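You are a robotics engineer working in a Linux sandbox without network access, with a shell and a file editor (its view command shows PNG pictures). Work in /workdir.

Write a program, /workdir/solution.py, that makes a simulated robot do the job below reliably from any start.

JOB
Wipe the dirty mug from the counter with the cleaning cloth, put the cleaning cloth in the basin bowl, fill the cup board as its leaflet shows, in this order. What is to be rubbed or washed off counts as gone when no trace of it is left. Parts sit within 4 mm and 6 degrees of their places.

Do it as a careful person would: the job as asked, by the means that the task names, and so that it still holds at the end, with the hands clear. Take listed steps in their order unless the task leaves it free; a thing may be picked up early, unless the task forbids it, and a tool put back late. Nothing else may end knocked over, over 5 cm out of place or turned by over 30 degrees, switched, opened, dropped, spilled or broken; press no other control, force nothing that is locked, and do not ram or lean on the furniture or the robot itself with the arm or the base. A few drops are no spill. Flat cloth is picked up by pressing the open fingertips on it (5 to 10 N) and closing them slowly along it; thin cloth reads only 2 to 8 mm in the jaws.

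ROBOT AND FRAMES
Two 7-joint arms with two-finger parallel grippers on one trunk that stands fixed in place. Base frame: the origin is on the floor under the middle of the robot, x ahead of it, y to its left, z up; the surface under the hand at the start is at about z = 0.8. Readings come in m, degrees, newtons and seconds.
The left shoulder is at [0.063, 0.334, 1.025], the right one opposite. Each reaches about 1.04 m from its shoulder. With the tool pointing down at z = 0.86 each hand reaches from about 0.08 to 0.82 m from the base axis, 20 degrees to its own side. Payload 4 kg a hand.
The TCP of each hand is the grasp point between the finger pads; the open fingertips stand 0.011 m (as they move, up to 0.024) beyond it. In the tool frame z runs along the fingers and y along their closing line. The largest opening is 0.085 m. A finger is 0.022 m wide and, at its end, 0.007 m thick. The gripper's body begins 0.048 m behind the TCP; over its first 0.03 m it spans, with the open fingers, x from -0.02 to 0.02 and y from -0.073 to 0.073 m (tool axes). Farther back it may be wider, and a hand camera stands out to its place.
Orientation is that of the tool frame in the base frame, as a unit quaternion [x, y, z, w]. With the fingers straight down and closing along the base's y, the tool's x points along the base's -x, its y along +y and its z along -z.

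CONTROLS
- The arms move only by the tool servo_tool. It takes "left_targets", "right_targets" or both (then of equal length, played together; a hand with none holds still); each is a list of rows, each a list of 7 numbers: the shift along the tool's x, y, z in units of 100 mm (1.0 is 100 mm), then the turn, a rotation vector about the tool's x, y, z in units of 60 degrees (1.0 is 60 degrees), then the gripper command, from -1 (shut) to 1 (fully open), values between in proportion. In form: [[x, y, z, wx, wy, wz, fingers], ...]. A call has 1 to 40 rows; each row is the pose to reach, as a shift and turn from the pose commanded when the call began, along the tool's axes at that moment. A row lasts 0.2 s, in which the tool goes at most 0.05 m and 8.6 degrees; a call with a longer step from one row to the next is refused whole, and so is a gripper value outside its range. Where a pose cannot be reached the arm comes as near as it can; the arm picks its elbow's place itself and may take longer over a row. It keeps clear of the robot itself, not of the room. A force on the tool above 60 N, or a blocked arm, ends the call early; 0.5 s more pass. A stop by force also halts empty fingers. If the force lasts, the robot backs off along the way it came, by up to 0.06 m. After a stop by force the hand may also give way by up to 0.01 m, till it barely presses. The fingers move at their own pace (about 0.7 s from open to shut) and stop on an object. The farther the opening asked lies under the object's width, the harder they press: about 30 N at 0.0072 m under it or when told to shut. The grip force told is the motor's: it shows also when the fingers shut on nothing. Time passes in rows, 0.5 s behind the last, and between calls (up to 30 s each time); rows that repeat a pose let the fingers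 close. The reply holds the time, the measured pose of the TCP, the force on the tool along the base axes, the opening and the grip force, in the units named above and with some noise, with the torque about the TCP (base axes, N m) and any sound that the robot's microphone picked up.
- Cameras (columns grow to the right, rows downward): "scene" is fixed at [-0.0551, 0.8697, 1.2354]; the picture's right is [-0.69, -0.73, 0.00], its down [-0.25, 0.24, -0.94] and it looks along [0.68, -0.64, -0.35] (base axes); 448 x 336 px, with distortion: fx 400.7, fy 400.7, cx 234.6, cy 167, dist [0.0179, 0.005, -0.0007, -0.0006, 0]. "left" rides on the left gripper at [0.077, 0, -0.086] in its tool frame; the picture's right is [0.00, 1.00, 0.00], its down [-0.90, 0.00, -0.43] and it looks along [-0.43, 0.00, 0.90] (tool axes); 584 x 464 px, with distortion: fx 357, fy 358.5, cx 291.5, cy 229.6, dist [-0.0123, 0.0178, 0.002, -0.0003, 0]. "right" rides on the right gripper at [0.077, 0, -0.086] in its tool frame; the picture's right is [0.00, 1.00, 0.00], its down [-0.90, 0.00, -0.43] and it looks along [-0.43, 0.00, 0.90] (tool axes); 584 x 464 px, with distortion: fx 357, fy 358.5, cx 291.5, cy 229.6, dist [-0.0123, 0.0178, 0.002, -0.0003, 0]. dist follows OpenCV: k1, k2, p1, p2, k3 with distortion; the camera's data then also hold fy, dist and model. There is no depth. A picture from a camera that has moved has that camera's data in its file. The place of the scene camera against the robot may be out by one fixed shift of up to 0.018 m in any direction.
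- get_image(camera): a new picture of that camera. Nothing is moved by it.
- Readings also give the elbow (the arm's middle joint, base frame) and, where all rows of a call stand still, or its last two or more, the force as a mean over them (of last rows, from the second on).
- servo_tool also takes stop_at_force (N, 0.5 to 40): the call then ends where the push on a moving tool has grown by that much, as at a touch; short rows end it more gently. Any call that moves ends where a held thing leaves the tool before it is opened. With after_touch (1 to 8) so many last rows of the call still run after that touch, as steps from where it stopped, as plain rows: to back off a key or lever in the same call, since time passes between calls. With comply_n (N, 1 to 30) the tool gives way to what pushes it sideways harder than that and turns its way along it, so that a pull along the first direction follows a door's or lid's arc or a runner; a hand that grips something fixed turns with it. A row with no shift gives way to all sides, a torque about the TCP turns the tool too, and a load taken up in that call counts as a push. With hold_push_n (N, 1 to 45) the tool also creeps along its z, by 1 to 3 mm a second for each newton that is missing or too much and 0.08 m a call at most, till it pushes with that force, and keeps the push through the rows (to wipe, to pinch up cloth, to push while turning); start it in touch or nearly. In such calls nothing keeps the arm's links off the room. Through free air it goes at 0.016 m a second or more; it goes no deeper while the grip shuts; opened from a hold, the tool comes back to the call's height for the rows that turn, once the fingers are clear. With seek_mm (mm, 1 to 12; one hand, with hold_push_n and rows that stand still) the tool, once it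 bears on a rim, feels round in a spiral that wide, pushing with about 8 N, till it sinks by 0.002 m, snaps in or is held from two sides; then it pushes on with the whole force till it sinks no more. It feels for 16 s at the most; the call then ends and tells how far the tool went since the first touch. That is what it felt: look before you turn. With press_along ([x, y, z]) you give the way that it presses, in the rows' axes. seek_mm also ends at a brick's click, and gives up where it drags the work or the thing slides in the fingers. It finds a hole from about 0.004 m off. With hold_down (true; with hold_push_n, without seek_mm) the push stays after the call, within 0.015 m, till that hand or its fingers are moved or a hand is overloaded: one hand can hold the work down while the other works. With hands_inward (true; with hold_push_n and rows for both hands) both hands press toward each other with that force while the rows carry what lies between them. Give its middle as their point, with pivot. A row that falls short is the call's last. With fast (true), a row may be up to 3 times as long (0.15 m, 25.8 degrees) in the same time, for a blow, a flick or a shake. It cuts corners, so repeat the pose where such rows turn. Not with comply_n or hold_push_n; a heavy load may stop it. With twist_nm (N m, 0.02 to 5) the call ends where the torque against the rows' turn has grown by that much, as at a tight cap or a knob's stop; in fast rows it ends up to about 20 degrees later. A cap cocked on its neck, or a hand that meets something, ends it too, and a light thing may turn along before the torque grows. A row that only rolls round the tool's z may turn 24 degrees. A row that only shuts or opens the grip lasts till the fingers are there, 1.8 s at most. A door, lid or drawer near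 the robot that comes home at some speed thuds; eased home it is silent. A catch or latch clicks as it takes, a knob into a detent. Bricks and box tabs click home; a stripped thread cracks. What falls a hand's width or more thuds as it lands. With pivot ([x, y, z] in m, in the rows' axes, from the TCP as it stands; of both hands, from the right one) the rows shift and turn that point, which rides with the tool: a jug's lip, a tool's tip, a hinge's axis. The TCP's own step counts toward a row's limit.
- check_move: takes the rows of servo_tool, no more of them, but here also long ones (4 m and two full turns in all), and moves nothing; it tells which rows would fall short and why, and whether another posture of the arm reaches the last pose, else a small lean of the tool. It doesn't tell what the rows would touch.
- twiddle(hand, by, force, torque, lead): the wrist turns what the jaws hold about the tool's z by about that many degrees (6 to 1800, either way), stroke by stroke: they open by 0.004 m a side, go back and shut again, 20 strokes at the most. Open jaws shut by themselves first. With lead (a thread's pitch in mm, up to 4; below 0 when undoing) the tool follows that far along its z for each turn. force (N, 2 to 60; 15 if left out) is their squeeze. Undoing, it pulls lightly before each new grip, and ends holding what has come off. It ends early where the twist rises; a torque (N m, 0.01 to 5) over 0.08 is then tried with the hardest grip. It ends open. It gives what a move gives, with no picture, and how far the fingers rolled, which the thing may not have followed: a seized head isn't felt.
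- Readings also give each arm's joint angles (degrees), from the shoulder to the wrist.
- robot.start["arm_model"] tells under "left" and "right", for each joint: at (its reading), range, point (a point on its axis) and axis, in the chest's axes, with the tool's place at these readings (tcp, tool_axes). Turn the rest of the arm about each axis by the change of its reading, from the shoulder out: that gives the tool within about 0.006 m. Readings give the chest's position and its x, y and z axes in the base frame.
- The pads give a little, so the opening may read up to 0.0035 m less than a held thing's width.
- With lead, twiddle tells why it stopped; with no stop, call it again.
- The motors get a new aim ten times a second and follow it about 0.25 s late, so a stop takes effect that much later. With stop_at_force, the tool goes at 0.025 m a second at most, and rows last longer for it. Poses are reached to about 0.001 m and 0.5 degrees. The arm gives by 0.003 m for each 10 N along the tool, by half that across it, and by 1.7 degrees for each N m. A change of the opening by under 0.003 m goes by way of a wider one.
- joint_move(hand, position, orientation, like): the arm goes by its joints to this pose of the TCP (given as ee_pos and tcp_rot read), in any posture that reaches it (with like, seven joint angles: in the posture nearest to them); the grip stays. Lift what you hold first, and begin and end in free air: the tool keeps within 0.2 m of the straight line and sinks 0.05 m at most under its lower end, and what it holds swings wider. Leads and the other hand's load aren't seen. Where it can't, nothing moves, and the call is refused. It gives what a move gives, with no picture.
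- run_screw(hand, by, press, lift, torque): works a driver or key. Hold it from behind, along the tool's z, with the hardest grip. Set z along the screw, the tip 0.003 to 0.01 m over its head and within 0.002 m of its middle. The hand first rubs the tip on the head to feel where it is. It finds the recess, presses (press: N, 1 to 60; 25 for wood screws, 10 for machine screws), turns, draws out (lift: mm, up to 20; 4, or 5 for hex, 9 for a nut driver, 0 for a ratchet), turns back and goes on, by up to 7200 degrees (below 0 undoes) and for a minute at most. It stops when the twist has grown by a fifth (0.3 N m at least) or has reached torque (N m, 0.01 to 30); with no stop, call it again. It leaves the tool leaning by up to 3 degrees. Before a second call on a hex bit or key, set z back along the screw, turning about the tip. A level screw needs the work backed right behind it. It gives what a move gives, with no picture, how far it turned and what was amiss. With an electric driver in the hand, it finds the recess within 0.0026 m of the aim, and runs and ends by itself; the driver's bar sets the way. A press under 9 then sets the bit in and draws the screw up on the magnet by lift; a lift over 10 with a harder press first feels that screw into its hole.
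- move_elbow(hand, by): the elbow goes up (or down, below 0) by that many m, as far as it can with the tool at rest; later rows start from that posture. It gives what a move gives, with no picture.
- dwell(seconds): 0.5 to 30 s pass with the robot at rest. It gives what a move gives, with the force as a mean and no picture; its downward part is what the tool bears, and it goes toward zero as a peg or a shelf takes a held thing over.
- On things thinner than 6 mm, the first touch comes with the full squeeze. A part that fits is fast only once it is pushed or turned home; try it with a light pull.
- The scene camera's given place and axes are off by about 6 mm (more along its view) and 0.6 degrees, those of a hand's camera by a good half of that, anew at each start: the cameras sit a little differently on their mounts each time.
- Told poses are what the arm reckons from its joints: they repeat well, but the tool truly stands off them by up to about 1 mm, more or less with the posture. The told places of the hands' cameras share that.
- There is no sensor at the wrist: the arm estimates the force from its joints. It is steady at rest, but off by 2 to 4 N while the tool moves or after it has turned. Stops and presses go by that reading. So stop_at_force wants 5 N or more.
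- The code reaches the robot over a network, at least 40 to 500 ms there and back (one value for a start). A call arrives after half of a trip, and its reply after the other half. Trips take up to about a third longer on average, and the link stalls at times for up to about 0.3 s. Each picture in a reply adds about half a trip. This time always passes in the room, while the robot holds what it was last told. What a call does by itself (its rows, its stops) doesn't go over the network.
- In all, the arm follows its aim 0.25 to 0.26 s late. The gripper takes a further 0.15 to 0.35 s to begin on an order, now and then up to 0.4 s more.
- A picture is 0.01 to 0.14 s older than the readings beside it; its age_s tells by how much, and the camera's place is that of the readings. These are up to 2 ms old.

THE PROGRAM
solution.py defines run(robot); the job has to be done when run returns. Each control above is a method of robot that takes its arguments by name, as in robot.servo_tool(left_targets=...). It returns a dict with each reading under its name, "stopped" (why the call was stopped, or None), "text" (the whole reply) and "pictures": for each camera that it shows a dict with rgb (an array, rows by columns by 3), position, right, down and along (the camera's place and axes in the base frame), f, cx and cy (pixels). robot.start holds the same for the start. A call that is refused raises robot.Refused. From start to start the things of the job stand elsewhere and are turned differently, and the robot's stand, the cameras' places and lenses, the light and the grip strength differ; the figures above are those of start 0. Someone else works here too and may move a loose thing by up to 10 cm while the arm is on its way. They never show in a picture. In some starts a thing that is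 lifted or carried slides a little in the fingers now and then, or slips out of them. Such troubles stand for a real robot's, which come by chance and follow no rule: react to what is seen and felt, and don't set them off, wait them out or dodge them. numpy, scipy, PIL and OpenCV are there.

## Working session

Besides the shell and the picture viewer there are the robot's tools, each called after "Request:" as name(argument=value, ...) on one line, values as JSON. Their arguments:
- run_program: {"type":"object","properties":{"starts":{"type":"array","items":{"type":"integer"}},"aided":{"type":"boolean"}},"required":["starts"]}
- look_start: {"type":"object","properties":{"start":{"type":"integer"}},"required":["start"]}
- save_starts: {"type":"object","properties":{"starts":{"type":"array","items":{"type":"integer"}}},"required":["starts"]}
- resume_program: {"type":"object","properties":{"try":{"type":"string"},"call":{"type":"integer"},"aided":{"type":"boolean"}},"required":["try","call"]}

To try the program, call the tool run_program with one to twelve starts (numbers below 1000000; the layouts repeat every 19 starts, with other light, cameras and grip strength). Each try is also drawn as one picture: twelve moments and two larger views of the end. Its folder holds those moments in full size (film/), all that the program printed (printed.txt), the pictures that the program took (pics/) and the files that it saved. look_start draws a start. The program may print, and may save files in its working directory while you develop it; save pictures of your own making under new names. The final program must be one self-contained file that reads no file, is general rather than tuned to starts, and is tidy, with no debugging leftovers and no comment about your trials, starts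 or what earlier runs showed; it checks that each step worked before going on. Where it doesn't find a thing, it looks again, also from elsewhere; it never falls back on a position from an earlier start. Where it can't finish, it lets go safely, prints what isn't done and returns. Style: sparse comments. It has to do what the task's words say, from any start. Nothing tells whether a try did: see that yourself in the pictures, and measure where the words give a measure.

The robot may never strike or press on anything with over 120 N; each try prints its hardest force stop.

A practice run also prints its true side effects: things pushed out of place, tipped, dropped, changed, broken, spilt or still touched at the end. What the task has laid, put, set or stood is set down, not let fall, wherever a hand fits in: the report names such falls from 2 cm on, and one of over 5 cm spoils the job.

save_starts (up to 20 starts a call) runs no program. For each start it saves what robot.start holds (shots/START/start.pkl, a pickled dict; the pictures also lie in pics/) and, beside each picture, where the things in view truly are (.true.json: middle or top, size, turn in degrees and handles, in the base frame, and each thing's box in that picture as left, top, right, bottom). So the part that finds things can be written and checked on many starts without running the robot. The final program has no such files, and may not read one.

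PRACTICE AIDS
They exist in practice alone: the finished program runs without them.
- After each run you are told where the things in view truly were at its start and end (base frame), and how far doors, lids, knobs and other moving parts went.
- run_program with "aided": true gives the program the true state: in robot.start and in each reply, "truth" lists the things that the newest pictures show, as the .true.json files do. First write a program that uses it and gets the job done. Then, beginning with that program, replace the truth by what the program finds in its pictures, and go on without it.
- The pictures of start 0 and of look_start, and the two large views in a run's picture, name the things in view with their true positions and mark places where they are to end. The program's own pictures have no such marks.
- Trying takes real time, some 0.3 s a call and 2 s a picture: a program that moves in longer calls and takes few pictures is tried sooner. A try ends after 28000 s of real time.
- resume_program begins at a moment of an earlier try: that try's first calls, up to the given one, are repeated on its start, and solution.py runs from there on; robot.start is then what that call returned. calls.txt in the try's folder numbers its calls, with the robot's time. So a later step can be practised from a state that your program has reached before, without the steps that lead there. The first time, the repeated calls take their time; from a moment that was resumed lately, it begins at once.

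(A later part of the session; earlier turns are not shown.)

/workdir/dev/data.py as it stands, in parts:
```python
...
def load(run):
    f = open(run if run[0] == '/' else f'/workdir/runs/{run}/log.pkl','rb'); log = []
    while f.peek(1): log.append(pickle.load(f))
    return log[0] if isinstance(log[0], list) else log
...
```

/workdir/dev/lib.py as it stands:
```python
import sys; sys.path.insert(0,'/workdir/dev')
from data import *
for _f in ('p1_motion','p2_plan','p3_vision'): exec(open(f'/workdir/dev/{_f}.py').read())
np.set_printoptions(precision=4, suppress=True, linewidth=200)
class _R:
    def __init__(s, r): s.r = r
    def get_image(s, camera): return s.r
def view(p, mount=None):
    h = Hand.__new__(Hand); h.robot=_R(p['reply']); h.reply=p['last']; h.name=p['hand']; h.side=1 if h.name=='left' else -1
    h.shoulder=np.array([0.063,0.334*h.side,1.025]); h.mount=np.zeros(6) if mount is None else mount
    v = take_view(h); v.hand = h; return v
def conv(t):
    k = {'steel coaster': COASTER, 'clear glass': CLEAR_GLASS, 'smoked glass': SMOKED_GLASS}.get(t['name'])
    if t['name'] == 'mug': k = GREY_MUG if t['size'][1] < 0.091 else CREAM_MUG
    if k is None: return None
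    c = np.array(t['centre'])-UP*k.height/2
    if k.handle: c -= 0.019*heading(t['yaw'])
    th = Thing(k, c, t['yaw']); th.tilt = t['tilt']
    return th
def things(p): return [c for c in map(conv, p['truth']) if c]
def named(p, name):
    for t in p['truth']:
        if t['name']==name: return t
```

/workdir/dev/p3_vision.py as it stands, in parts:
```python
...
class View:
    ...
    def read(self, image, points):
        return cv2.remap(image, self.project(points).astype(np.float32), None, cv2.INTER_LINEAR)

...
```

View /workdir/runs/014_start15/film.png

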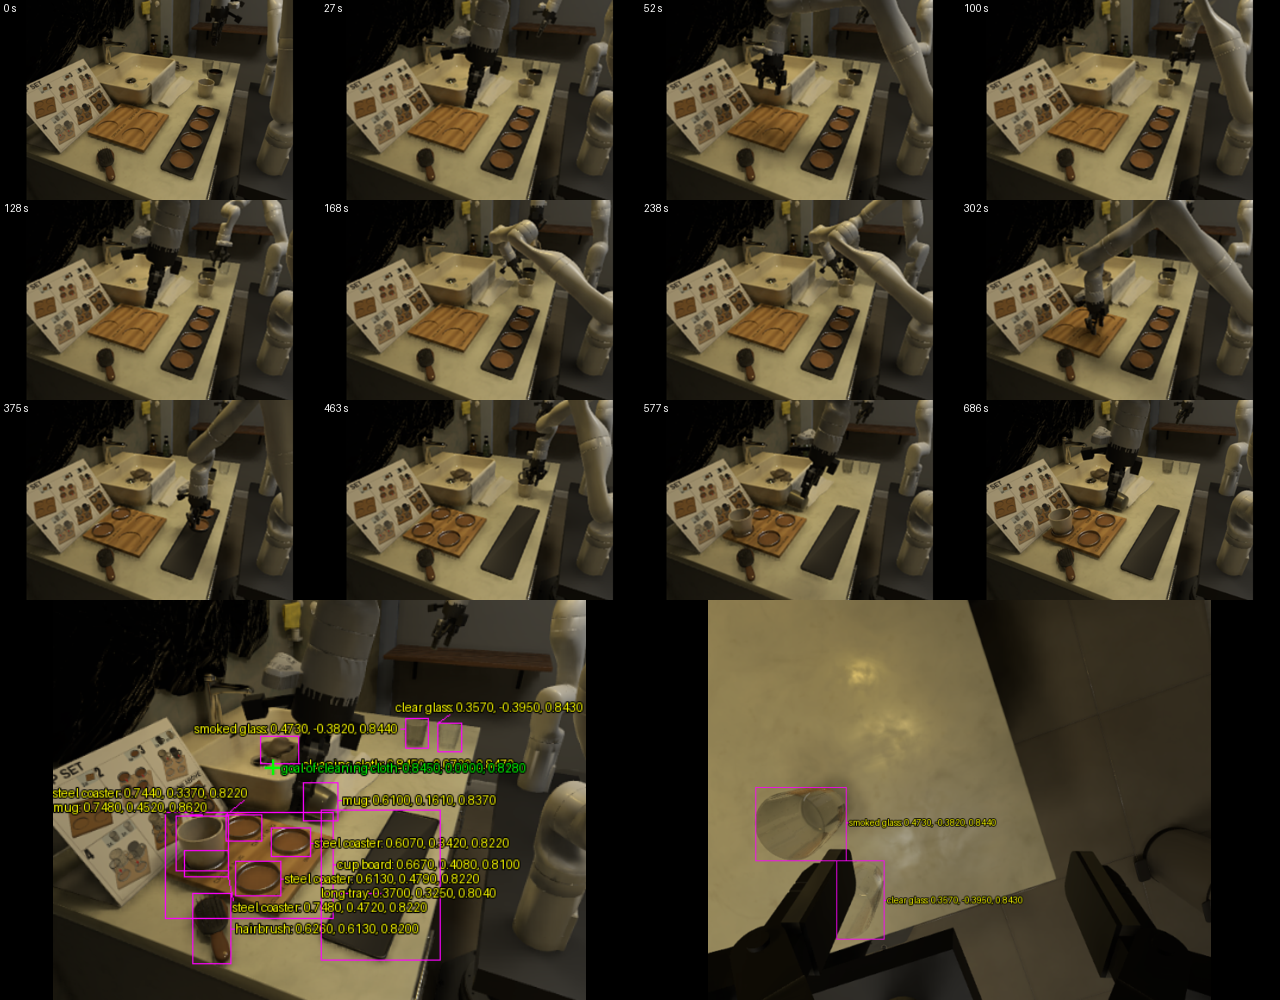

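```bash
cd /workdir && cat > dev/slips.py <<'E'
import re,glob,sys
for f in sorted(sum((glob.glob(f'/workdir/runs/{p}*/printed.txt') for p in sys.argv[1:]),[])):
    L=[l for l in open(f)]
    rows=[]
    for k,l in enumerate(L):
        m=re.match(r'#(\d+) t([\d.]+) (\w) (\[.*?\]) F (\[.*?\]) gap ([\d.]+) ([\d.]+) q \[.*?\] (\w+)(.*)',l)
        if m: rows.append((k,int(m[1]),float(m[2]),m[3],m[4],m[5],float(m[6]),float(m[7]),m[8],m[9][:70]))
    last={}
    for i,r in enumerate(rows):
        p=last.get(r[3])
        if p and p[7]>10 and p[6]>0.0012 and r[8] in('carry','carry_cloth','set_down') and abs(r[6]-0.024)>0.0004 and (r[7]<12 or abs(r[6]-p[6])>0.0005 and r[8]!='carry_cloth' or 'STOP' in r[9]):
            print(f.split('/')[-2])
            for q in rows[i-2:i+2]: print('    ',*q[1:])
        last[r[3]]=r
E
python3 dev/slips.py 012 013 014
```

```text
012_start0
     41 110.7 r [0.4015, -0.176, 0.8807] [-0.2, 0.9, 0.7] 0.0303 0.1 carry   
     42 111.9 r [0.4037, -0.1753, 0.8839] [2.1, 0.5, 6.5] 0.0069 30.3 carry   
     43 113.2 r [0.401, -0.1774, 0.929] [-0.2, -0.8, -2.9] 0.0057 29.1 carry   
     44 118.4 r [0.3572, -0.1687, 0.9298] [-0.5, 0.0, -4.1] 0.0057 28.6 carry   
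012_start0
     45 119.4 r [0.3545, -0.175, 0.9292] [-1.2, 1.2, -1.9] 0.0057 29.2 carry   
     46 121.7 r [0.355, -0.1748, 0.8889] [0.6, -0.9, -3.1] 0.0057 28.7 set_down   
     47 123.1 r [0.3549, -0.1749, 0.8882] [0.2, 0.2, -2.5] 0.0057 28.9 set_down  STOP stopped in row 4 (right hand): the force on the tool changed by 
     48 124.2 r [0.3549, -0.1749, 0.8883] [-0.6, 0.2, 0.0] 0.024 0.1 set_down   
012_start0
     60 149.5 l [0.2738, -0.2145, 0.9302] [-1.1, -0.4, -4.0] 0.0057 28.2 carry   
     61 151.9 l [0.273, -0.2147, 0.8903] [0.2, 0.6, -0.8] 0.0057 29.2 set_down   
     62 153.6 l [0.2724, -0.2153, 0.8894] [0.0, -0.1, -1.9] 0.0057 29.0 set_down  STOP stopped in row 6 (left hand): the force on the tool changed by a
     63 155.2 l [0.2731, -0.2144, 0.8888] [1.1, -0.6, -0.7] 0.024 0.1 set_down   
012_start0
     71 169.3 l [0.2646, -0.2169, 0.8808] [0.0, 0.2, 0.5] 0.03 0.1 carry   
     72 170.5 l [0.2683, -0.2162, 0.8842] [3.6, 4.0, 4.5] 0.0069 29.3 carry   
     73 171.9 l [0.2649, -0.2166, 0.9289] [0.2, 2.0, -5.1] 0.006 29.4 carry   
     74 173.2 l [0.2638, -0.2131, 0.9281] [0.0, 0.5, -2.8] 0.006 29.3 carry   
012_start0
     74 173.2 l [0.2638, -0.2131, 0.9281] [0.0, 0.5, -2.8] 0.006 29.3 carry   
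     75 175.6 l [0.2633, -0.2138, 0.8889] [1.2, 0.2, -1.3] 0.006 29.4 set_down   
     76 177.1 l [0.263, -0.2136, 0.8884] [-1.1, -0.8, -0.9] 0.006 28.9 set_down  STOP stopped in row 4 (left hand): the force on the tool changed by a
     77 178.4 l [0.2628, -0.2138, 0.8884] [-1.4, -0.9, -0.6] 0.024 0.0 set_down   
012_start0
     186 463.8 l [0.5698, 0.3808, 0.8786] [-0.9, -0.6, -1.2] 0.0039 25.9 carry   
     188 466.4 l [0.5699, 0.3811, 0.8519] [2.1, 0.3, 1.1] 0.0039 25.8 set_down   
     189 468.5 l [0.5691, 0.38, 0.8469] [-2.0, -1.0, -0.6] 0.0039 25.8 set_down  STOP stopped in row 6 (left hand): the force on the tool changed by a
     190 469.6 l [0.5698, 0.3812, 0.8467] [-1.7, -1.4, -0.6] 0.024 0.0 set_down   
012_start0
     213 510.2 l [0.4556, -0.0107, 0.8813] [1.0, 0.0, 2.0] 0.03 0.0 carry   
     214 511.6 l [0.4533, -0.0137, 0.8846] [-1.6, -1.2, 4.1] 0.0081 29.6 carry   
     215 512.9 l [0.4553, -0.0105, 0.9302] [-0.9, 1.4, -3.1] 0.006 29.6 carry   
     216 518.1 l [0.6565, 0.5019, 0.9302] [-0.5, -1.1, -2.0] 0.0057 28.8 carry   
012_start0
     215 512.9 l [0.4553, -0.0105, 0.9302] [-0.9, 1.4, -3.1] 0.006 29.6 carry   
     216 518.1 l [0.6565, 0.5019, 0.9302] [-0.5, -1.1, -2.0] 0.0057 28.8 carry   
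     218 520.6 l [0.6571, 0.5018, 0.916] [1.4, 0.2, 0.0] 0.0057 29.4 set_down  STOP stopped in row 5 (left hand): the force on the tool changed by a
     219 522.0 l [0.6571, 0.5018, 0.916] [1.1, 1.1, 1.9] 0.024 0.1 set_down   
012_start0
     225 533.0 l [0.6652, 0.4373, 0.8995] [-0.9, -0.9, 0.6] 0.0303 0.1 carry   
     226 534.4 l [0.667, 0.4386, 0.9046] [0.4, 1.8, 5.9] 0.0072 28.8 carry   
     227 535.6 l [0.6644, 0.4377, 0.9294] [0.8, 0.4, -2.9] 0.0063 29.2 carry   
     228 536.9 l [0.6606, 0.4418, 0.9296] [-0.4, -0.3, -3.6] 0.0063 29.6 carry   
012_start0
     228 536.9 l [0.6606, 0.4418, 0.9296] [-0.4, -0.3, -3.6] 0.0063 29.6 carry   
     230 539.2 l [0.6611, 0.4419, 0.9084] [0.7, 0.2, 0.7] 0.0063 29.2 set_down   
     231 540.9 l [0.6615, 0.4414, 0.9079] [1.0, 0.8, -1.7] 0.0063 29.9 set_down  STOP stopped in row 6 (left hand): the force on the tool changed by a
     232 542.3 l [0.6606, 0.4409, 0.9077] [-0.3, -0.4, -0.5] 0.024 0.1 set_down   
012_start0
     240 558.4 l [0.3396, -0.1989, 0.8853] [-1.7, -0.5, 0.8] 0.03 0.1 carry   
     241 559.7 l [0.3367, -0.1995, 0.8885] [-3.0, 0.5, 5.4] 0.0051 28.5 carry   
     242 561.1 l [0.3395, -0.199, 0.9334] [-1.2, -0.2, -4.1] 0.0045 27.5 carry   
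     243 566.3 l [0.5766, 0.2972, 0.9296] [-0.4, 0.3, -2.5] 0.0045 27.6 carry   
012_start0
     243 566.3 l [0.5766, 0.2972, 0.9296] [-0.4, 0.3, -2.5] 0.0045 27.6 carry   
     244 567.6 l [0.6475, 0.3377, 0.9283] [0.2, 0.3, -3.5] 0.0045 27.8 carry   
     246 570.0 l [0.6477, 0.3381, 0.9203] [-0.9, -0.6, 0.4] 0.0045 26.8 set_down  STOP stopped in row 5 (left hand): the force on the tool changed by a
     247 571.2 l [0.6478, 0.3381, 0.9203] [-0.4, -0.8, 1.3] 0.024 0.7 set_down   
012_start0
     282 628.1 l [0.6613, 0.3063, 0.929] [-0.8, 1.1, -3.0] 0.0057 29.4 carry   
     284 630.4 l [0.6625, 0.3069, 0.9068] [1.2, -1.9, -1.0] 0.0057 29.4 set_down   
     285 632.0 l [0.6624, 0.3064, 0.905] [3.0, 0.9, -0.2] 0.0057 28.6 set_down  STOP stopped in row 5 (left hand): the force on the tool changed by a
     286 633.3 l [0.6616, 0.3062, 0.9048] [-0.1, 1.7, 1.0] 0.024 0.2 set_down   
012_start0
     297 658.6 l [0.5643, 0.5073, 0.928] [1.4, 0.3, -2.6] 0.0057 28.7 carry   
     299 660.8 l [0.5644, 0.507, 0.9057] [0.8, 0.9, -0.8] 0.0057 28.7 set_down   
     300 662.6 l [0.5642, 0.5069, 0.9032] [-0.6, -0.3, 0.3] 0.0057 28.6 set_down  STOP stopped in row 6 (left hand): the force on the tool changed by a
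     301 663.8 l [0.5642, 0.5069, 0.9033] [-1.1, 0.1, -0.8] 0.024 0.0 set_down   
012_start0
     310 681.0 l [0.4904, -0.3458, 0.8853] [-0.3, 2.0, 1.4] 0.0069 30.0 carry   
     311 682.4 l [0.4896, -0.3464, 0.9333] [-2.3, 1.2, -3.3] 0.0069 29.8 carry   
     312 688.2 l [0.5188, 0.3325, 0.9326] [-0.8, 1.9, -1.7] 0.006 29.3 carry   
     314 690.5 l [0.5188, 0.3324, 0.9103] [-1.0, -1.9, -1.7] 0.006 29.3 set_down   
012_start0
     312 688.2 l [0.5188, 0.3325, 0.9326] [-0.8, 1.9, -1.7] 0.006 29.3 carry   
     314 690.5 l [0.5188, 0.3324, 0.9103] [-1.0, -1.9, -1.7] 0.006 29.3 set_down   
     315 692.4 l [0.5196, 0.3324, 0.9059] [1.3, 0.8, 1.1] 0.006 29.3 set_down  STOP stopped in row 6 (left hand): the force on the tool changed by a
     316 693.6 l [0.5195, 0.3325, 0.9059] [0.9, 1.2, 1.1] 0.024 0.0 set_down   
012_start0
     325 707.9 l [0.5561, 0.3007, 0.9286] [0.2, 0.2, -2.4] 0.0045 27.5 carry   
     327 710.3 l [0.5568, 0.2999, 0.9096] [0.0, -0.3, 6.3] 0.0045 26.4 set_down   
     328 711.8 l [0.557, 0.2995, 0.9093] [1.6, -0.3, 0.7] 0.0045 27.2 set_down  STOP stopped in row 5 (left hand): the force on the tool changed by a
     329 713.0 l [0.556, 0.3005, 0.9097] [0.4, -0.4, -1.4] 0.024 0.1 set_down   
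012_start0
     394 823.9 l [0.6608, 0.3686, 0.929] [1.7, -1.8, -2.7] 0.0057 28.7 carry   
     396 825.9 l [0.6614, 0.3674, 0.9084] [2.0, -0.1, 0.4] 0.0057 28.9 set_down   
     397 827.9 l [0.6616, 0.3674, 0.9067] [1.8, -1.9, -0.2] 0.0057 28.2 set_down  STOP stopped in row 6 (left hand): the force on the tool changed by a
     398 829.1 l [0.6605, 0.3686, 0.9065] [1.0, 0.0, 0.0] 0.024 0.1 set_down   
012_start11
     41 101.3 r [0.4432, -0.1259, 0.8808] [-2.0, 0.1, 0.9] 0.0296 0.2 carry   
     42 102.5 r [0.4418, -0.1271, 0.8823] [-3.0, -0.6, 4.8] 0.0075 22.9 carry   
     43 103.9 r [0.4427, -0.1262, 0.9291] [-2.1, 1.6, -3.2] 0.0056 22.8 carry   
     44 108.9 r [0.3959, -0.2198, 0.9293] [-0.4, 3.1, -3.6] 0.0056 22.0 carry   
012_start11
     44 108.9 r [0.3959, -0.2198, 0.9293] [-0.4, 3.1, -3.6] 0.0056 22.0 carry   
     45 114.5 r [0.3953, -0.22, 0.8893] [-2.7, -1.3, -2.7] 0.0056 22.5 set_down   
     46 117.4 r [0.3957, -0.2201, 0.8879] [0.4, 0.1, -1.5] 0.0056 22.2 set_down  STOP stopped in row 5 (right hand): the force on the tool changed by 
     47 118.6 r [0.3956, -0.2202, 0.8878] [-0.2, -0.1, -0.3] 0.0241 0.6 set_down   
012_start11
     181 483.8 l [0.5507, 0.4478, 0.8782] [0.7, 0.0, 0.4] 0.004 19.6 carry   
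     183 486.4 l [0.5501, 0.4468, 0.8518] [-1.1, -3.3, 0.4] 0.004 19.6 set_down   
     184 488.2 l [0.5517, 0.4482, 0.8484] [3.7, 3.4, 1.1] 0.004 19.6 set_down  STOP stopped in row 6 (left hand): the force on the tool changed by a
     185 489.4 l [0.5505, 0.4474, 0.8481] [0.2, 3.2, -0.1] 0.0241 0.0 set_down   
012_start11
     193 505.1 l [0.3584, -0.0542, 0.8835] [0.7, 2.7, 0.4] 0.03 0.0 carry   
     194 506.5 l [0.3587, -0.0521, 0.8855] [-0.3, 2.2, 4.0] 0.0068 22.6 carry   
     195 507.9 l [0.3586, -0.0542, 0.932] [0.1, 0.2, -3.5] 0.0044 20.8 carry   
     196 513.4 l [0.6567, 0.5098, 0.9295] [0.6, 0.6, -2.2] 0.0044 21.3 carry   
012_start11
     195 507.9 l [0.3586, -0.0542, 0.932] [0.1, 0.2, -3.5] 0.0044 20.8 carry   
     196 513.4 l [0.6567, 0.5098, 0.9295] [0.6, 0.6, -2.2] 0.0044 21.3 carry   
     198 515.9 l [0.6572, 0.5091, 0.9163] [-0.5, -0.4, -0.8] 0.0044 20.7 set_down  STOP stopped in row 5 (left hand): the force on the tool changed by a
     199 517.1 l [0.6567, 0.51, 0.9151] [-1.6, -1.3, 0.6] 0.0241 0.6 set_down   
012_start11
     220 560.7 l [0.4673, -0.224, 0.8862] [-1.5, -0.8, -0.8] 0.03 0.0 carry   
     221 561.9 l [0.4659, -0.2237, 0.8881] [-0.8, 1.6, 2.0] 0.0068 23.2 carry   
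     222 565.3 l [0.4688, -0.2235, 1.0218] [0.9, -0.6, -4.1] 0.006 22.9 carry   
     223 571.6 l [0.6192, 0.276, 1.0178] [0.5, -0.9, -3.8] 0.006 22.4 carry   
012_start11
     224 573.8 l [0.6917, 0.3702, 1.0169] [0.9, 0.7, -4.1] 0.006 22.3 carry   
     226 579.6 l [0.6923, 0.37, 0.9106] [0.5, 0.6, 0.4] 0.006 22.2 set_down   
     227 581.0 l [0.692, 0.3695, 0.91] [0.0, -1.8, 0.6] 0.006 22.7 set_down  STOP stopped in row 4 (left hand): the force on the tool changed by a
     228 582.5 l [0.6911, 0.3697, 0.9097] [-0.7, -2.3, 0.3] 0.0241 0.1 set_down   
012_start11
     234 595.3 l [0.6844, 0.399, 0.898] [0.3, -0.6, -1.4] 0.0304 0.1 carry   
     235 596.7 l [0.6882, 0.3975, 0.9022] [5.3, -1.7, 1.7] 0.0064 22.8 carry   
     236 598.2 l [0.6846, 0.399, 0.9286] [-0.1, -0.4, -3.2] 0.0052 21.0 carry   
     237 599.6 l [0.6873, 0.3989, 0.9289] [0.2, -0.7, -4.6] 0.0052 21.7 carry   
012_start11
     237 599.6 l [0.6873, 0.3989, 0.9289] [0.2, -0.7, -4.6] 0.0052 21.7 carry   
     239 601.8 l [0.6874, 0.3984, 0.9128] [-0.6, -0.2, 6.8] 0.0052 21.8 set_down   
     240 603.5 l [0.6876, 0.3983, 0.913] [0.5, -0.3, -0.4] 0.0052 21.3 set_down  STOP stopped in row 5 (left hand): the force on the tool changed by a
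     241 604.8 l [0.6869, 0.399, 0.9117] [0.3, 1.0, 3.2] 0.0241 0.1 set_down   
012_start11
     263 644.5 l [0.6876, 0.3716, 0.9276] [1.8, -1.0, -4.5] 0.0064 22.8 carry   
     265 647.3 l [0.6868, 0.3712, 0.9065] [-0.6, 0.5, -1.1] 0.0064 22.6 set_down   
     266 649.5 l [0.6874, 0.371, 0.9013] [-0.1, 1.3, -0.4] 0.0064 23.1 set_down  STOP stopped in row 6 (left hand): the force on the tool changed by a
     267 650.8 l [0.6874, 0.371, 0.9013] [-1.2, 1.1, -0.3] 0.0241 0.0 set_down   
012_start14
     44 117.7 r [0.4165, -0.1978, 0.9297] [-0.5, 1.1, -4.3] 0.0055 39.9 carry   
     45 120.0 r [0.4165, -0.1977, 0.8888] [0.1, -1.2, -2.1] 0.0055 39.7 set_down   
     46 121.5 r [0.4169, -0.1972, 0.8881] [0.6, -0.6, -1.4] 0.0055 40.4 set_down  STOP stopped in row 4 (right hand): the force on the tool changed by 
     47 123.0 r [0.4163, -0.1979, 0.888] [-0.2, 0.4, 0.4] 0.0242 0.1 set_down   
012_start14
     178 447.8 l [0.6439, 0.5018, 0.8788] [1.2, -3.5, -1.7] 0.0039 36.9 carry   
     180 450.4 l [0.6446, 0.5018, 0.8534] [-0.1, 1.0, 2.0] 0.0039 36.8 set_down   
     181 452.4 l [0.6452, 0.5013, 0.8493] [0.9, 0.2, 1.8] 0.0039 36.5 set_down  STOP stopped in row 6 (left hand): the force on the tool changed by a
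     182 453.8 l [0.6442, 0.5016, 0.8492] [-0.1, 0.3, 0.1] 0.0242 0.1 set_down   
012_start14
     190 470.4 l [0.3239, 0.0276, 0.8809] [0.7, -2.6, 0.9] 0.0304 0.1 carry   
     191 472.0 l [0.323, 0.0241, 0.8849] [-1.4, -3.5, 8.2] 0.0059 39.4 carry   
     192 473.4 l [0.3233, 0.0277, 0.9288] [0.2, -1.3, -5.5] 0.0051 38.7 carry   
     193 479.0 l [0.7205, 0.51, 0.9314] [-0.8, -1.3, -4.6] 0.0051 38.9 carry   
012_start14
     193 479.0 l [0.7205, 0.51, 0.9314] [-0.8, -1.3, -4.6] 0.0051 38.9 carry   
     195 481.3 l [0.7213, 0.5102, 0.9133] [2.0, 1.1, 5.4] 0.0051 39.0 set_down   
     196 483.0 l [0.7214, 0.51, 0.9134] [-0.1, -0.8, -1.6] 0.0051 38.9 set_down  STOP stopped in row 5 (left hand): the force on the tool changed by a
     197 484.2 l [0.721, 0.5102, 0.9121] [0.3, 0.4, 0.6] 0.0242 0.3 set_down   
012_start14
     235 555.6 l [0.7214, 0.3334, 0.9283] [-3.0, -1.1, -2.5] 0.0059 39.8 carry   
     237 558.0 l [0.7228, 0.3328, 0.9081] [1.9, 3.0, 1.0] 0.0059 40.1 set_down   
     238 559.9 l [0.723, 0.3325, 0.9062] [2.1, -1.0, -1.1] 0.0059 39.7 set_down  STOP stopped in row 6 (left hand): the force on the tool changed by a
     239 561.1 l [0.7223, 0.3331, 0.9064] [-0.9, -0.1, 0.8] 0.0242 0.0 set_down   
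012_start14
     248 579.8 l [0.7249, 0.3641, 0.9301] [1.4, 3.3, -0.3] 0.0059 40.4 carry   
     250 582.2 l [0.7237, 0.3644, 0.913] [-1.3, -0.2, 1.6] 0.0059 40.0 set_down   
     251 583.7 l [0.7239, 0.364, 0.9131] [0.0, -0.9, 0.3] 0.0059 40.0 set_down  STOP stopped in row 5 (left hand): the force on the tool changed by a
     252 584.9 l [0.7235, 0.3651, 0.9123] [-0.2, -1.4, 1.2] 0.0242 0.1 set_down   
012_start14
     261 600.7 l [0.724, 0.3656, 0.9294] [0.8, 0.9, -2.8] 0.0059 40.4 carry   
     263 603.0 l [0.7241, 0.3657, 0.9072] [-0.5, -0.9, 0.0] 0.0059 40.5 set_down   
     264 604.9 l [0.724, 0.3654, 0.906] [-0.1, 0.9, -3.5] 0.0059 40.5 set_down  STOP stopped in row 6 (left hand): the force on the tool changed by a
     265 606.1 l [0.724, 0.3654, 0.9061] [0.1, 1.0, -2.5] 0.0242 0.0 set_down   
012_start14
     285 648.5 l [0.3336, -0.0944, 0.9299] [0.0, 0.3, -2.9] 0.0047 38.4 carry   
     286 654.1 l [0.7184, 0.3385, 0.9283] [0.4, 1.5, -4.0] 0.0047 38.8 carry   
     288 656.9 l [0.7185, 0.3382, 0.9134] [-1.3, -1.5, 0.3] 0.0047 38.7 set_down  STOP stopped in row 5 (left hand): the force on the tool changed by a
     289 658.0 l [0.7185, 0.3383, 0.9135] [-1.7, -1.7, 1.3] 0.0242 0.0 set_down   
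012_start14
     449 930.1 l [0.7245, 0.3643, 0.93] [-0.8, 0.7, -5.1] 0.0059 40.1 carry   
     451 932.3 l [0.7255, 0.3633, 0.9092] [3.5, -2.6, 0.9] 0.0059 40.2 set_down   
     452 934.5 l [0.7271, 0.3629, 0.9066] [2.0, -1.3, -2.1] 0.0059 39.8 set_down  STOP stopped in row 6 (left hand): the force on the tool changed by a
     453 935.7 l [0.7249, 0.3648, 0.9059] [-0.1, -2.0, 0.6] 0.0242 0.0 set_down   
012_start16
     43 136.2 r [0.3652, -0.382, 0.8803] [0.0, -1.9, 0.4] 0.03 0.1 carry   
     44 137.8 r [0.3661, -0.3802, 0.8827] [-2.1, -0.3, 6.1] 0.0071 25.0 carry   
     45 139.6 r [0.366, -0.3821, 0.9289] [-0.3, -3.0, -2.7] 0.0057 24.0 carry   
     46 142.4 r [0.3318, -0.3745, 0.9292] [0.6, 0.0, -2.6] 0.0057 23.7 carry   
012_start16
     46 142.4 r [0.3318, -0.3745, 0.9292] [0.6, 0.0, -2.6] 0.0057 23.7 carry   
     47 145.1 r [0.3318, -0.3745, 0.8891] [0.6, -0.7, -2.1] 0.0057 24.0 set_down   
     48 146.7 r [0.3316, -0.3748, 0.8889] [-1.7, -1.7, -0.7] 0.0057 24.5 set_down  STOP stopped in row 3 (right hand): the force on the tool changed by 
     49 148.3 r [0.3323, -0.3736, 0.8888] [-2.3, -1.2, -1.7] 0.0239 0.3 set_down   
012_start5
     41 106.4 r [0.3799, -0.1842, 0.8807] [-0.9, 0.8, 0.2] 0.0303 0.1 carry   
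< truncated lines 198-320 >
... 1.1, -3.2] 0.0068 45.0 carry   
012_start9
     323 743.6 l [0.746, 0.2621, 0.9327] [-0.3, 1.1, -3.2] 0.0068 45.0 carry   
     325 746.2 l [0.7476, 0.2597, 0.9137] [3.6, -1.8, 3.0] 0.0068 45.0 set_down   
     326 748.0 l [0.7478, 0.2597, 0.9133] [0.4, -2.2, -1.8] 0.0068 45.3 set_down  STOP stopped in row 6 (left hand): the force on the tool changed by a
     327 749.5 l [0.7465, 0.2622, 0.9129] [-0.5, 0.6, -0.4] 0.024 0.0 set_down   
012_start9
     349 786.9 l [0.7523, 0.2168, 0.9297] [-1.5, -0.9, -3.0] 0.0064 44.6 carry   
     351 789.4 l [0.7528, 0.2165, 0.9094] [1.5, 1.6, -1.4] 0.0064 44.5 set_down   
     352 791.1 l [0.753, 0.217, 0.907] [2.7, 1.4, -1.2] 0.0064 44.3 set_down  STOP stopped in row 5 (left hand): the force on the tool changed by a
     353 792.4 l [0.7522, 0.2164, 0.9074] [0.7, -0.2, -0.3] 0.024 0.0 set_down   
012_start9
     362 807.1 l [0.7523, 0.2135, 0.9312] [-0.8, -1.4, -2.9] 0.006 44.0 carry   
     364 809.7 l [0.7527, 0.2138, 0.9113] [2.7, 0.5, 0.7] 0.006 44.7 set_down   
     365 811.8 l [0.7534, 0.2145, 0.9081] [1.1, 2.0, -1.0] 0.006 44.0 set_down  STOP stopped in row 6 (left hand): the force on the tool changed by a
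     366 813.0 l [0.7518, 0.2133, 0.9084] [-0.6, 0.0, -1.2] 0.024 0.0 set_down   
012_start9
     404 890.4 l [0.6228, 0.3528, 0.9271] [-0.8, 1.0, -2.2] 0.0044 42.1 carry   
     406 893.0 l [0.6226, 0.3527, 0.9061] [1.5, 0.7, 3.2] 0.0044 42.8 set_down   
     407 894.7 l [0.6224, 0.3526, 0.9056] [-1.4, 0.1, 0.0] 0.0044 42.7 set_down  STOP stopped in row 6 (left hand): the force on the tool changed by a
     408 896.4 l [0.6225, 0.3523, 0.9045] [-1.6, -0.8, -0.9] 0.024 0.0 set_down   
012_start9
     459 992.3 l [0.624, 0.2187, 0.9286] [0.3, -0.6, -2.0] 0.0052 43.2 carry   
     461 994.9 l [0.6233, 0.2182, 0.9066] [-1.0, 0.9, -0.7] 0.0052 43.0 set_down   
     462 997.2 l [0.6238, 0.218, 0.9017] [0.4, -1.2, 0.3] 0.0052 43.5 set_down  STOP stopped in row 6 (left hand): the force on the tool changed by a
     463 998.5 l [0.6228, 0.2184, 0.9014] [1.5, -1.0, -0.5] 0.024 0.0 set_down   
012_start9
     491 1044.7 l [0.7504, 0.2135, 0.9306] [-0.3, -1.6, -4.4] 0.0064 43.6 carry   
     493 1047.3 l [0.7509, 0.214, 0.9091] [2.6, 2.0, -0.1] 0.0064 44.0 set_down   
     494 1049.4 l [0.7518, 0.2142, 0.9063] [2.4, 0.6, -1.5] 0.0064 43.5 set_down  STOP stopped in row 6 (left hand): the force on the tool changed by a
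     495 1050.7 l [0.7503, 0.2134, 0.9067] [0.9, -0.3, -1.1] 0.024 0.1 set_down   
012_start9
     517 1088.5 l [0.7498, 0.2121, 0.9313] [-1.0, -0.3, -3.1] 0.006 44.7 carry   
     519 1091.2 l [0.751, 0.2137, 0.9108] [2.4, -0.2, 0.6] 0.006 43.9 set_down   
     520 1093.3 l [0.7515, 0.2138, 0.9087] [2.1, 2.8, -2.4] 0.006 43.9 set_down  STOP stopped in row 6 (left hand): the force on the tool changed by a
     521 1094.6 l [0.7494, 0.2119, 0.909] [0.3, 0.3, 0.1] 0.024 0.1 set_down   
013_start0
     203 480.9 l [0.5435, 0.505, 0.9263] [-2.0, 0.8, -3.3] 0.0048 27.7 carry   
     205 483.1 l [0.5435, 0.5049, 0.9046] [0.4, -0.3, 1.0] 0.0048 27.5 set_down   
     206 484.8 l [0.5437, 0.5052, 0.9042] [-0.7, 0.1, 1.4] 0.0048 27.7 set_down  STOP stopped in row 5 (left hand): the force on the tool changed by a
     207 486.1 l [0.5437, 0.5052, 0.9041] [-0.1, -0.1, 1.4] 0.024 0.0 set_down   
013_start16
     256 661.1 l [0.6183, 0.3135, 0.9098] [0.0, 0.1, -1.5] 0.0071 25.4 set_down   
     257 663.2 l [0.6187, 0.3128, 0.9019] [0.3, 0.1, -1.7] 0.0071 24.8 set_down   
     258 664.7 l [0.6187, 0.3128, 0.9021] [0.1, 0.1, -0.2] 0.0235 0.1 set_down   
     259 666.2 l [0.6179, 0.313, 0.9467] [0.0, 0.0, -3.3] 0.0235 0.0 set_down   
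013_start21
     383 1046.1 l [0.5627, 0.2233, 0.9095] [-1.3, 0.4, 0.6] 0.0073 25.1 set_down   
     384 1048.2 l [0.5625, 0.223, 0.9025] [-0.1, -1.0, 2.8] 0.0073 24.8 set_down   
     385 1049.8 l [0.5624, 0.2231, 0.9012] [0.0, -0.4, 2.8] 0.0235 0.0 set_down   
     386 1051.4 l [0.5622, 0.2231, 0.9468] [-1.3, -1.6, -2.3] 0.0235 0.1 set_down   
013_start37
     171 447.4 l [0.3348, 0.1047, 0.8334] [1.3, 0.5, 0.4] 0.0304 0.0 carry   
     172 448.9 l [0.3349, 0.1051, 0.8334] [1.2, 0.5, 0.9] 0.004 20.7 carry   
     173 450.4 l [0.3348, 0.1044, 0.8782] [0.3, 0.5, 1.8] 0.0 13.1 carry   
     174 451.5 l [0.3348, 0.1043, 0.8779] [0.4, 0.3, 1.8] 0.0 17.2 carry  STOP stopped in row 2 (left hand): the held thing left the tool; the 
013_start4
     42 119.4 r [0.4607, -0.2841, 0.8814] [1.0, -0.1, 1.7] 0.006 28.3 carry   
     43 121.0 r [0.4598, -0.284, 0.9295] [-0.9, -0.7, -2.7] 0.006 28.4 carry   
     44 126.3 r [0.4147, -0.3528, 0.9294] [0.7, -0.1, -2.7] 0.0055 28.2 carry   
     45 127.6 r [0.408, -0.3612, 0.9293] [0.5, -0.1, -3.0] 0.0055 27.6 carry   
013_start4
     116 337.1 l [0.387, 0.4396, 0.8342] [-0.4, 0.1, -0.5] 0.0032 24.4 carry   
     117 338.7 l [0.3881, 0.4395, 0.88] [-1.5, -1.3, -1.1] 0.0032 24.8 carry   
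     118 343.1 l [0.7588, 0.2783, 0.8792] [-1.6, 0.4, -2.0] 0.0 21.3 carry  STOP stopped in row 17 (left hand): the held thing left the tool; the
     119 344.1 r [0.4502, -0.5795, 1.1195] [-1.9, 0.0, -1.1] 0.0853 0.1 back_off   
013_start4
     156 413.7 l [0.4226, 0.195, 0.8788] [0.1, -0.7, 2.7] 0.004 25.4 carry   
     157 416.9 l [0.6717, 0.2726, 0.8785] [0.6, 0.2, 0.7] 0.004 25.1 carry   
     159 419.9 l [0.6716, 0.2721, 0.8663] [0.2, -1.6, 0.7] 0.004 24.7 set_down  STOP stopped in row 6 (left hand): the force on the tool changed by a
     160 421.2 l [0.6715, 0.2718, 0.865] [1.5, -2.4, -1.3] 0.024 0.3 set_down   
013_start4
     234 567.9 r [0.3646, -0.4732, 0.8809] [-0.2, 0.2, 0.9] 0.0053 27.6 carry   
     235 569.5 r [0.3645, -0.474, 0.9287] [-0.6, 1.0, -2.6] 0.0053 27.4 carry   
     236 573.3 r [0.4881, -0.14, 0.9288] [0.6, 0.5, -2.2] 0.0047 27.2 carry   
     237 575.9 r [0.4886, -0.1409, 0.8886] [-1.6, -0.3, -2.0] 0.0047 26.9 set_down   
013_start4
     278 665.4 r [0.4621, -0.1374, 0.9279] [0.6, 0.5, -2.3] 0.0053 27.4 carry   
     279 667.9 r [0.4621, -0.1373, 0.8884] [0.4, -0.6, -2.0] 0.0053 27.0 set_down   
     280 669.9 r [0.4626, -0.1374, 0.8833] [0.1, 0.1, 3.7] 0.0047 27.9 set_down   
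     281 672.4 r [0.4625, -0.1373, 0.8833] [-0.1, 1.3, 0.4] 0.024 0.0 set_down   
013_start6
     217 498.5 l [0.4704, -0.1079, 0.881] [0.7, 0.0, 0.7] 0.0051 40.8 carry   
     218 501.1 l [0.4699, -0.1081, 1.0162] [1.1, 0.9, -3.8] 0.0051 40.1 carry   
     219 505.8 l [0.7399, 0.2425, 1.0153] [1.2, -1.2, -3.3] 0.0045 39.4 carry   
     221 511.3 l [0.7403, 0.2425, 0.907] [0.1, 1.8, -0.7] 0.0045 39.3 set_down   
013_start6
     219 505.8 l [0.7399, 0.2425, 1.0153] [1.2, -1.2, -3.3] 0.0045 39.4 carry   
     221 511.3 l [0.7403, 0.2425, 0.907] [0.1, 1.8, -0.7] 0.0045 39.3 set_down   
     222 513.2 l [0.741, 0.2422, 0.9062] [0.7, -1.8, -2.5] 0.0045 39.2 set_down  STOP stopped in row 6 (left hand): the force on the tool changed by a
     223 514.3 l [0.741, 0.2421, 0.9062] [0.4, -2.9, -1.8] 0.024 0.0 set_down   
013_start6
     233 534.1 r [0.585, -0.3746, 0.8807] [-0.9, -1.3, 0.9] 0.0058 39.7 carry   
     234 535.5 r [0.585, -0.3735, 0.9283] [-1.9, -2.3, -1.2] 0.0058 40.8 carry   
     235 538.9 r [0.4425, -0.0962, 0.9282] [-1.0, -1.1, -3.1] 0.0051 39.8 carry   
     236 541.2 r [0.4428, -0.0962, 0.8876] [-0.2, 2.2, 0.7] 0.0051 39.7 set_down   
013_start6
     277 624.5 l [0.5905, 0.3109, 0.9273] [1.7, 0.9, -2.7] 0.0045 39.0 carry   
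     279 626.9 l [0.5913, 0.3105, 0.9086] [-0.8, -0.5, 3.9] 0.0045 39.0 set_down   
     280 628.6 l [0.5913, 0.3103, 0.9086] [-1.0, 0.0, 0.1] 0.0045 39.9 set_down  STOP stopped in row 6 (left hand): the force on the tool changed by a
     281 629.8 l [0.5905, 0.3108, 0.9075] [0.6, -0.1, -0.1] 0.024 0.1 set_down   
013_start7
     120 312.1 r [0.7553, -0.1837, 0.8857] [-10.8, -26.0, 7.7] 0.0232 28.5 pinch_cloth   
     121 313.5 r [0.7562, -0.1844, 0.886] [-6.6, -21.3, 8.4] 0.0213 31.9 pinch_cloth   
     122 315.0 r [0.7564, -0.1852, 0.8887] [-5.4, -5.3, -2.5] 0.0186 21.9 carry_cloth  STOP stopped in row 5 (right hand): the arm was blocked (hand on some
     123 316.0 r [0.7563, -0.1853, 0.889] [42.3, 4.4, -25.4] 0.0182 32.8 back_off   ['stops so far: 1']
013_start7
     131 324.3 l [0.45, 0.5801, 1.1198] [-1.6, -0.2, 0.4] 0.0851 0.2 back_off   ['stops so far: 4, the hardest at 71 N']
     132 325.7 l [0.4501, 0.58, 1.1197] [-1.7, 0.0, 0.4] 0.0851 0.0 travel   ['stops so far: 4, the hardest at 71 N']
     133 327.3 r [0.7586, -0.1878, 0.8955] [5.4, -0.2, -2.2] 0.0133 37.4 carry_cloth  STOP stopped in row 5 (right hand): the arm was blocked (hand on some
     134 329.0 r [0.7585, -0.1878, 0.8955] [7.3, -0.1, -2.5] 0.0129 38.1 back_off  STOP stopped in row 3 (right hand): the arm was blocked (hand on some
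013_start7
     142 337.6 l [0.4499, 0.5794, 1.1201] [-0.6, -1.2, -0.6] 0.0851 0.0 back_off   ['stops so far: 9, the hardest at 75 N']
     143 339.0 l [0.4498, 0.5796, 1.1199] [-0.6, -1.4, -0.4] 0.0851 0.1 travel   ['stops so far: 9, the hardest at 75 N']
     144 340.5 r [0.7562, -0.1905, 0.8993] [5.0, 0.1, -3.2] 0.011 37.5 carry_cloth  STOP stopped in row 5 (right hand): the arm was blocked (hand on some
     145 342.0 r [0.7562, -0.1906, 0.8993] [5.4, 1.1, -2.8] 0.011 37.5 back_off  STOP stopped in row 2 (right hand): the arm was blocked (hand on some
013_start7
     153 350.8 l [0.4496, 0.5795, 1.12] [-0.7, -0.4, 1.3] 0.0851 0.0 back_off   ['stops so far: 14, the hardest at 75 N']
     154 352.3 l [0.4496, 0.5796, 1.12] [-0.9, -0.4, 1.4] 0.0851 0.0 travel   ['stops so far: 14, the hardest at 75 N']
     155 353.7 r [0.7565, -0.1917, 0.9043] [3.1, 1.0, -3.7] 0.0103 35.1 carry_cloth  STOP stopped in row 4 (right hand): the arm was blocked (hand on some
     156 355.5 r [0.7566, -0.1917, 0.9043] [5.6, 1.4, -3.0] 0.0103 34.6 back_off  STOP stopped in row 3 (right hand): the arm was blocked (hand on some
013_start7
     164 364.2 l [0.4496, 0.5797, 1.1193] [-0.1, -0.5, -0.6] 0.0851 0.0 back_off   ['stops so far: 19, the hardest at 75 N']
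     165 365.6 l [0.4496, 0.5796, 1.1194] [-0.3, -0.7, -0.8] 0.0851 0.1 travel   ['stops so far: 19, the hardest at 75 N']
     166 367.1 r [0.7567, -0.1922, 0.9081] [3.0, 0.4, -3.7] 0.0099 37.2 carry_cloth  STOP stopped in row 4 (right hand): the arm was blocked (hand on some
     167 368.6 r [0.7572, -0.1922, 0.9083] [5.3, 0.9, -0.8] 0.0099 37.4 back_off  STOP stopped in row 2 (right hand): the arm was blocked (hand on some
013_start7
     175 378.9 l [0.4496, 0.5804, 1.1199] [-0.6, -0.6, -0.1] 0.0851 0.1 back_off   ['stops so far: 24, the hardest at 75 N']
     176 380.3 l [0.4497, 0.5802, 1.1198] [-1.2, -0.7, 0.1] 0.0851 0.1 travel   ['stops so far: 24, the hardest at 75 N']
     177 381.8 r [0.756, -0.1928, 0.9118] [4.0, 1.2, -3.6] 0.0095 37.6 carry_cloth  STOP stopped in row 4 (right hand): the arm was blocked (hand on some
     178 383.3 r [0.7563, -0.1927, 0.9114] [0.8, 0.1, -1.8] 0.0095 37.7 back_off  STOP stopped in row 2 (right hand): the arm was blocked (hand on some
013_start7
     186 392.5 l [0.4499, 0.5808, 1.1203] [-1.5, -0.8, 0.2] 0.0851 0.0 back_off   ['stops so far: 28, the hardest at 75 N']
     187 393.9 l [0.4499, 0.5808, 1.1202] [-1.6, -0.8, 0.1] 0.0851 0.0 travel   ['stops so far: 28, the hardest at 75 N']
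     188 395.5 r [0.754, -0.1935, 0.9152] [5.3, -0.3, -1.7] 0.0095 37.7 carry_cloth  STOP stopped in row 4 (right hand): the arm was blocked (hand on some
     189 397.2 r [0.7544, -0.1934, 0.9151] [3.9, -1.5, -3.2] 0.0095 37.6 back_off  STOP stopped in row 3 (right hand): the arm was blocked (hand on some
014_start12
     248 558.5 l [0.6068, 0.4882, 0.9081] [-0.2, 0.9, -2.3] 0.0072 26.7 set_down   
     249 560.3 l [0.6062, 0.4886, 0.9008] [0.2, 0.0, -1.4] 0.0072 26.5 set_down   
     250 561.4 l [0.6063, 0.4886, 0.9009] [-0.2, -0.5, -0.5] 0.0236 0.2 set_down   
     251 562.6 l [0.606, 0.4886, 0.9453] [0.3, -1.3, 0.6] 0.0236 0.1 set_down   
014_start15
     134 355.1 l [0.71, 0.3678, 0.8789] [-0.7, -1.9, 1.1] 0.004 20.6 carry   
     136 357.9 l [0.7104, 0.3678, 0.852] [-0.6, -0.8, -2.5] 0.004 20.5 set_down   
     137 360.3 l [0.7113, 0.3681, 0.8475] [3.8, 1.8, 3.0] 0.004 20.1 set_down  STOP stopped in row 6 (left hand): the force on the tool changed by a
     138 361.6 l [0.7096, 0.3686, 0.8475] [1.4, 2.6, -0.1] 0.024 0.0 set_down   
014_start15
     146 377.7 l [0.3777, 0.3101, 0.8342] [0.0, 0.0, 0.4] 0.0296 0.1 carry   
     147 379.2 l [0.3777, 0.31, 0.8343] [-0.5, -0.5, 0.7] 0.0032 19.1 carry   
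     148 380.7 l [0.3778, 0.3103, 0.8793] [-2.2, -0.9, 2.1] 0.006 0.0 carry   
     149 381.9 l [0.3777, 0.3101, 0.879] [-1.6, -1.1, 0.3] 0.0 19.3 carry  STOP stopped in row 3 (left hand): the held thing left the tool; the 
014_start15
     223 530.0 l [0.4231, -0.0855, 0.8803] [-0.1, -1.6, -0.1] 0.0296 0.1 carry   
     224 531.3 l [0.4233, -0.085, 0.8805] [-0.1, -1.5, 0.2] 0.0048 21.7 carry   
     225 532.8 l [0.4229, -0.0852, 0.9292] [-0.7, -0.4, 0.5] 0.0136 0.0 carry   
     226 537.1 l [0.5693, 0.3378, 0.9295] [-0.1, -3.3, -0.4] 0.0 19.1 carry  STOP stopped in row 19 (left hand): the held thing left the tool; the
014_start17
     119 321.5 l [0.3635, 0.4249, 0.8791] [-0.5, 1.1, -2.3] 0.0037 34.7 carry   
     120 325.1 l [0.6973, 0.3346, 0.8789] [-1.2, -0.2, -2.5] 0.0037 34.7 carry   
     122 327.6 l [0.6981, 0.3349, 0.8548] [0.1, 1.4, 3.2] 0.0 29.1 set_down   
     123 329.4 l [0.6981, 0.3348, 0.8548] [-0.3, -0.1, 0.0] 0.0 29.9 set_down  STOP stopped in row 6 (left hand): the force on the tool changed by a
014_start21
     283 782.6 l [0.561, 0.2245, 0.9093] [1.6, 0.5, -1.2] 0.0073 25.1 set_down   
     284 784.8 l [0.5619, 0.2236, 0.9023] [-0.5, -2.1, 0.3] 0.0073 25.0 set_down   
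     285 786.3 l [0.5618, 0.2238, 0.9012] [-0.5, -2.0, 1.3] 0.0235 0.1 set_down   
     286 787.9 l [0.5617, 0.224, 0.9473] [0.4, 0.1, -3.2] 0.0235 0.0 set_down   
014_start30
     269 650.1 l [0.6125, 0.3963, 0.9093] [-1.4, 0.7, -1.4] 0.0066 28.1 set_down   
     270 652.0 l [0.6131, 0.3963, 0.9015] [0.3, -0.4, -1.0] 0.0066 28.2 set_down   
     271 653.2 l [0.6131, 0.3963, 0.9018] [0.4, 0.2, 0.1] 0.0245 0.0 set_down   
     272 654.5 l [0.6128, 0.3968, 0.9476] [0.4, -0.9, -1.2] 0.0241 0.2 set_down   
014_start8
     242 556.4 l [0.5579, 0.4718, 0.9289] [-0.1, 0.5, -3.5] 0.0056 27.6 carry   
     243 558.0 l [0.6478, 0.5059, 0.9297] [-1.1, 1.6, -2.6] 0.0056 27.2 carry   
     245 560.4 l [0.6489, 0.5054, 0.9278] [0.0, 0.6, -1.2] 0.0056 27.5 set_down  STOP stopped in row 4 (left hand): the force on the tool changed by a
     246 561.7 l [0.6485, 0.5043, 0.9277] [-0.3, -0.3, -1.0] 0.0241 0.1 set_down   
014_start8
     299 679.3 l [0.5268, 0.4886, 0.9268] [1.8, 0.7, -0.7] 0.0048 26.6 carry   
     301 681.8 l [0.5265, 0.4883, 0.9055] [0.3, -0.7, -0.3] 0.0048 27.1 set_down   
     302 684.0 l [0.527, 0.4887, 0.9015] [-1.4, 0.3, 0.9] 0.0048 27.0 set_down  STOP stopped in row 6 (left hand): the force on the tool changed by a
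     303 685.4 l [0.5271, 0.4887, 0.9014] [-1.3, 0.5, 0.2] 0.0241 0.0 set_down   
```

```bash
cd /workdir && python3 - <<'E'
exec(open('/workdir/dev/lib.py').read())
log=load('014_start15')
for i in (224,225,226,232,233,237,238):
    n,kw,r=log[i]
    print(i,n,len(kw.get('left_targets',[])), r.get('t'), r.get('left_ft_torque'), [x for x in r['text'].split('\n') if not x.startswith(('t:','left','right','chest'))])
    for t in r.get('truth') or []:
        if t['name']=='mug' or 'towel' in t['name']: print('    ',t['name'],t['centre'],t['size'],t['yaw'],t.get('tilt'))
    print(list(r.keys()) if i==225 else '')
E
```

```text
224 servo_tool 1 531.3 [0.35, -0.15, 0.15] []
     mug [0.461, -0.058, 0.844] [0.128, 0.09, 0.087] -30.0 0
     mug [0.748, 0.452, 0.862] [0.13, 0.092, 0.088] -93.0 0Traceback (most recent call last):
  File "<stdin>", line 7, in <module>
KeyError: 'size'
```

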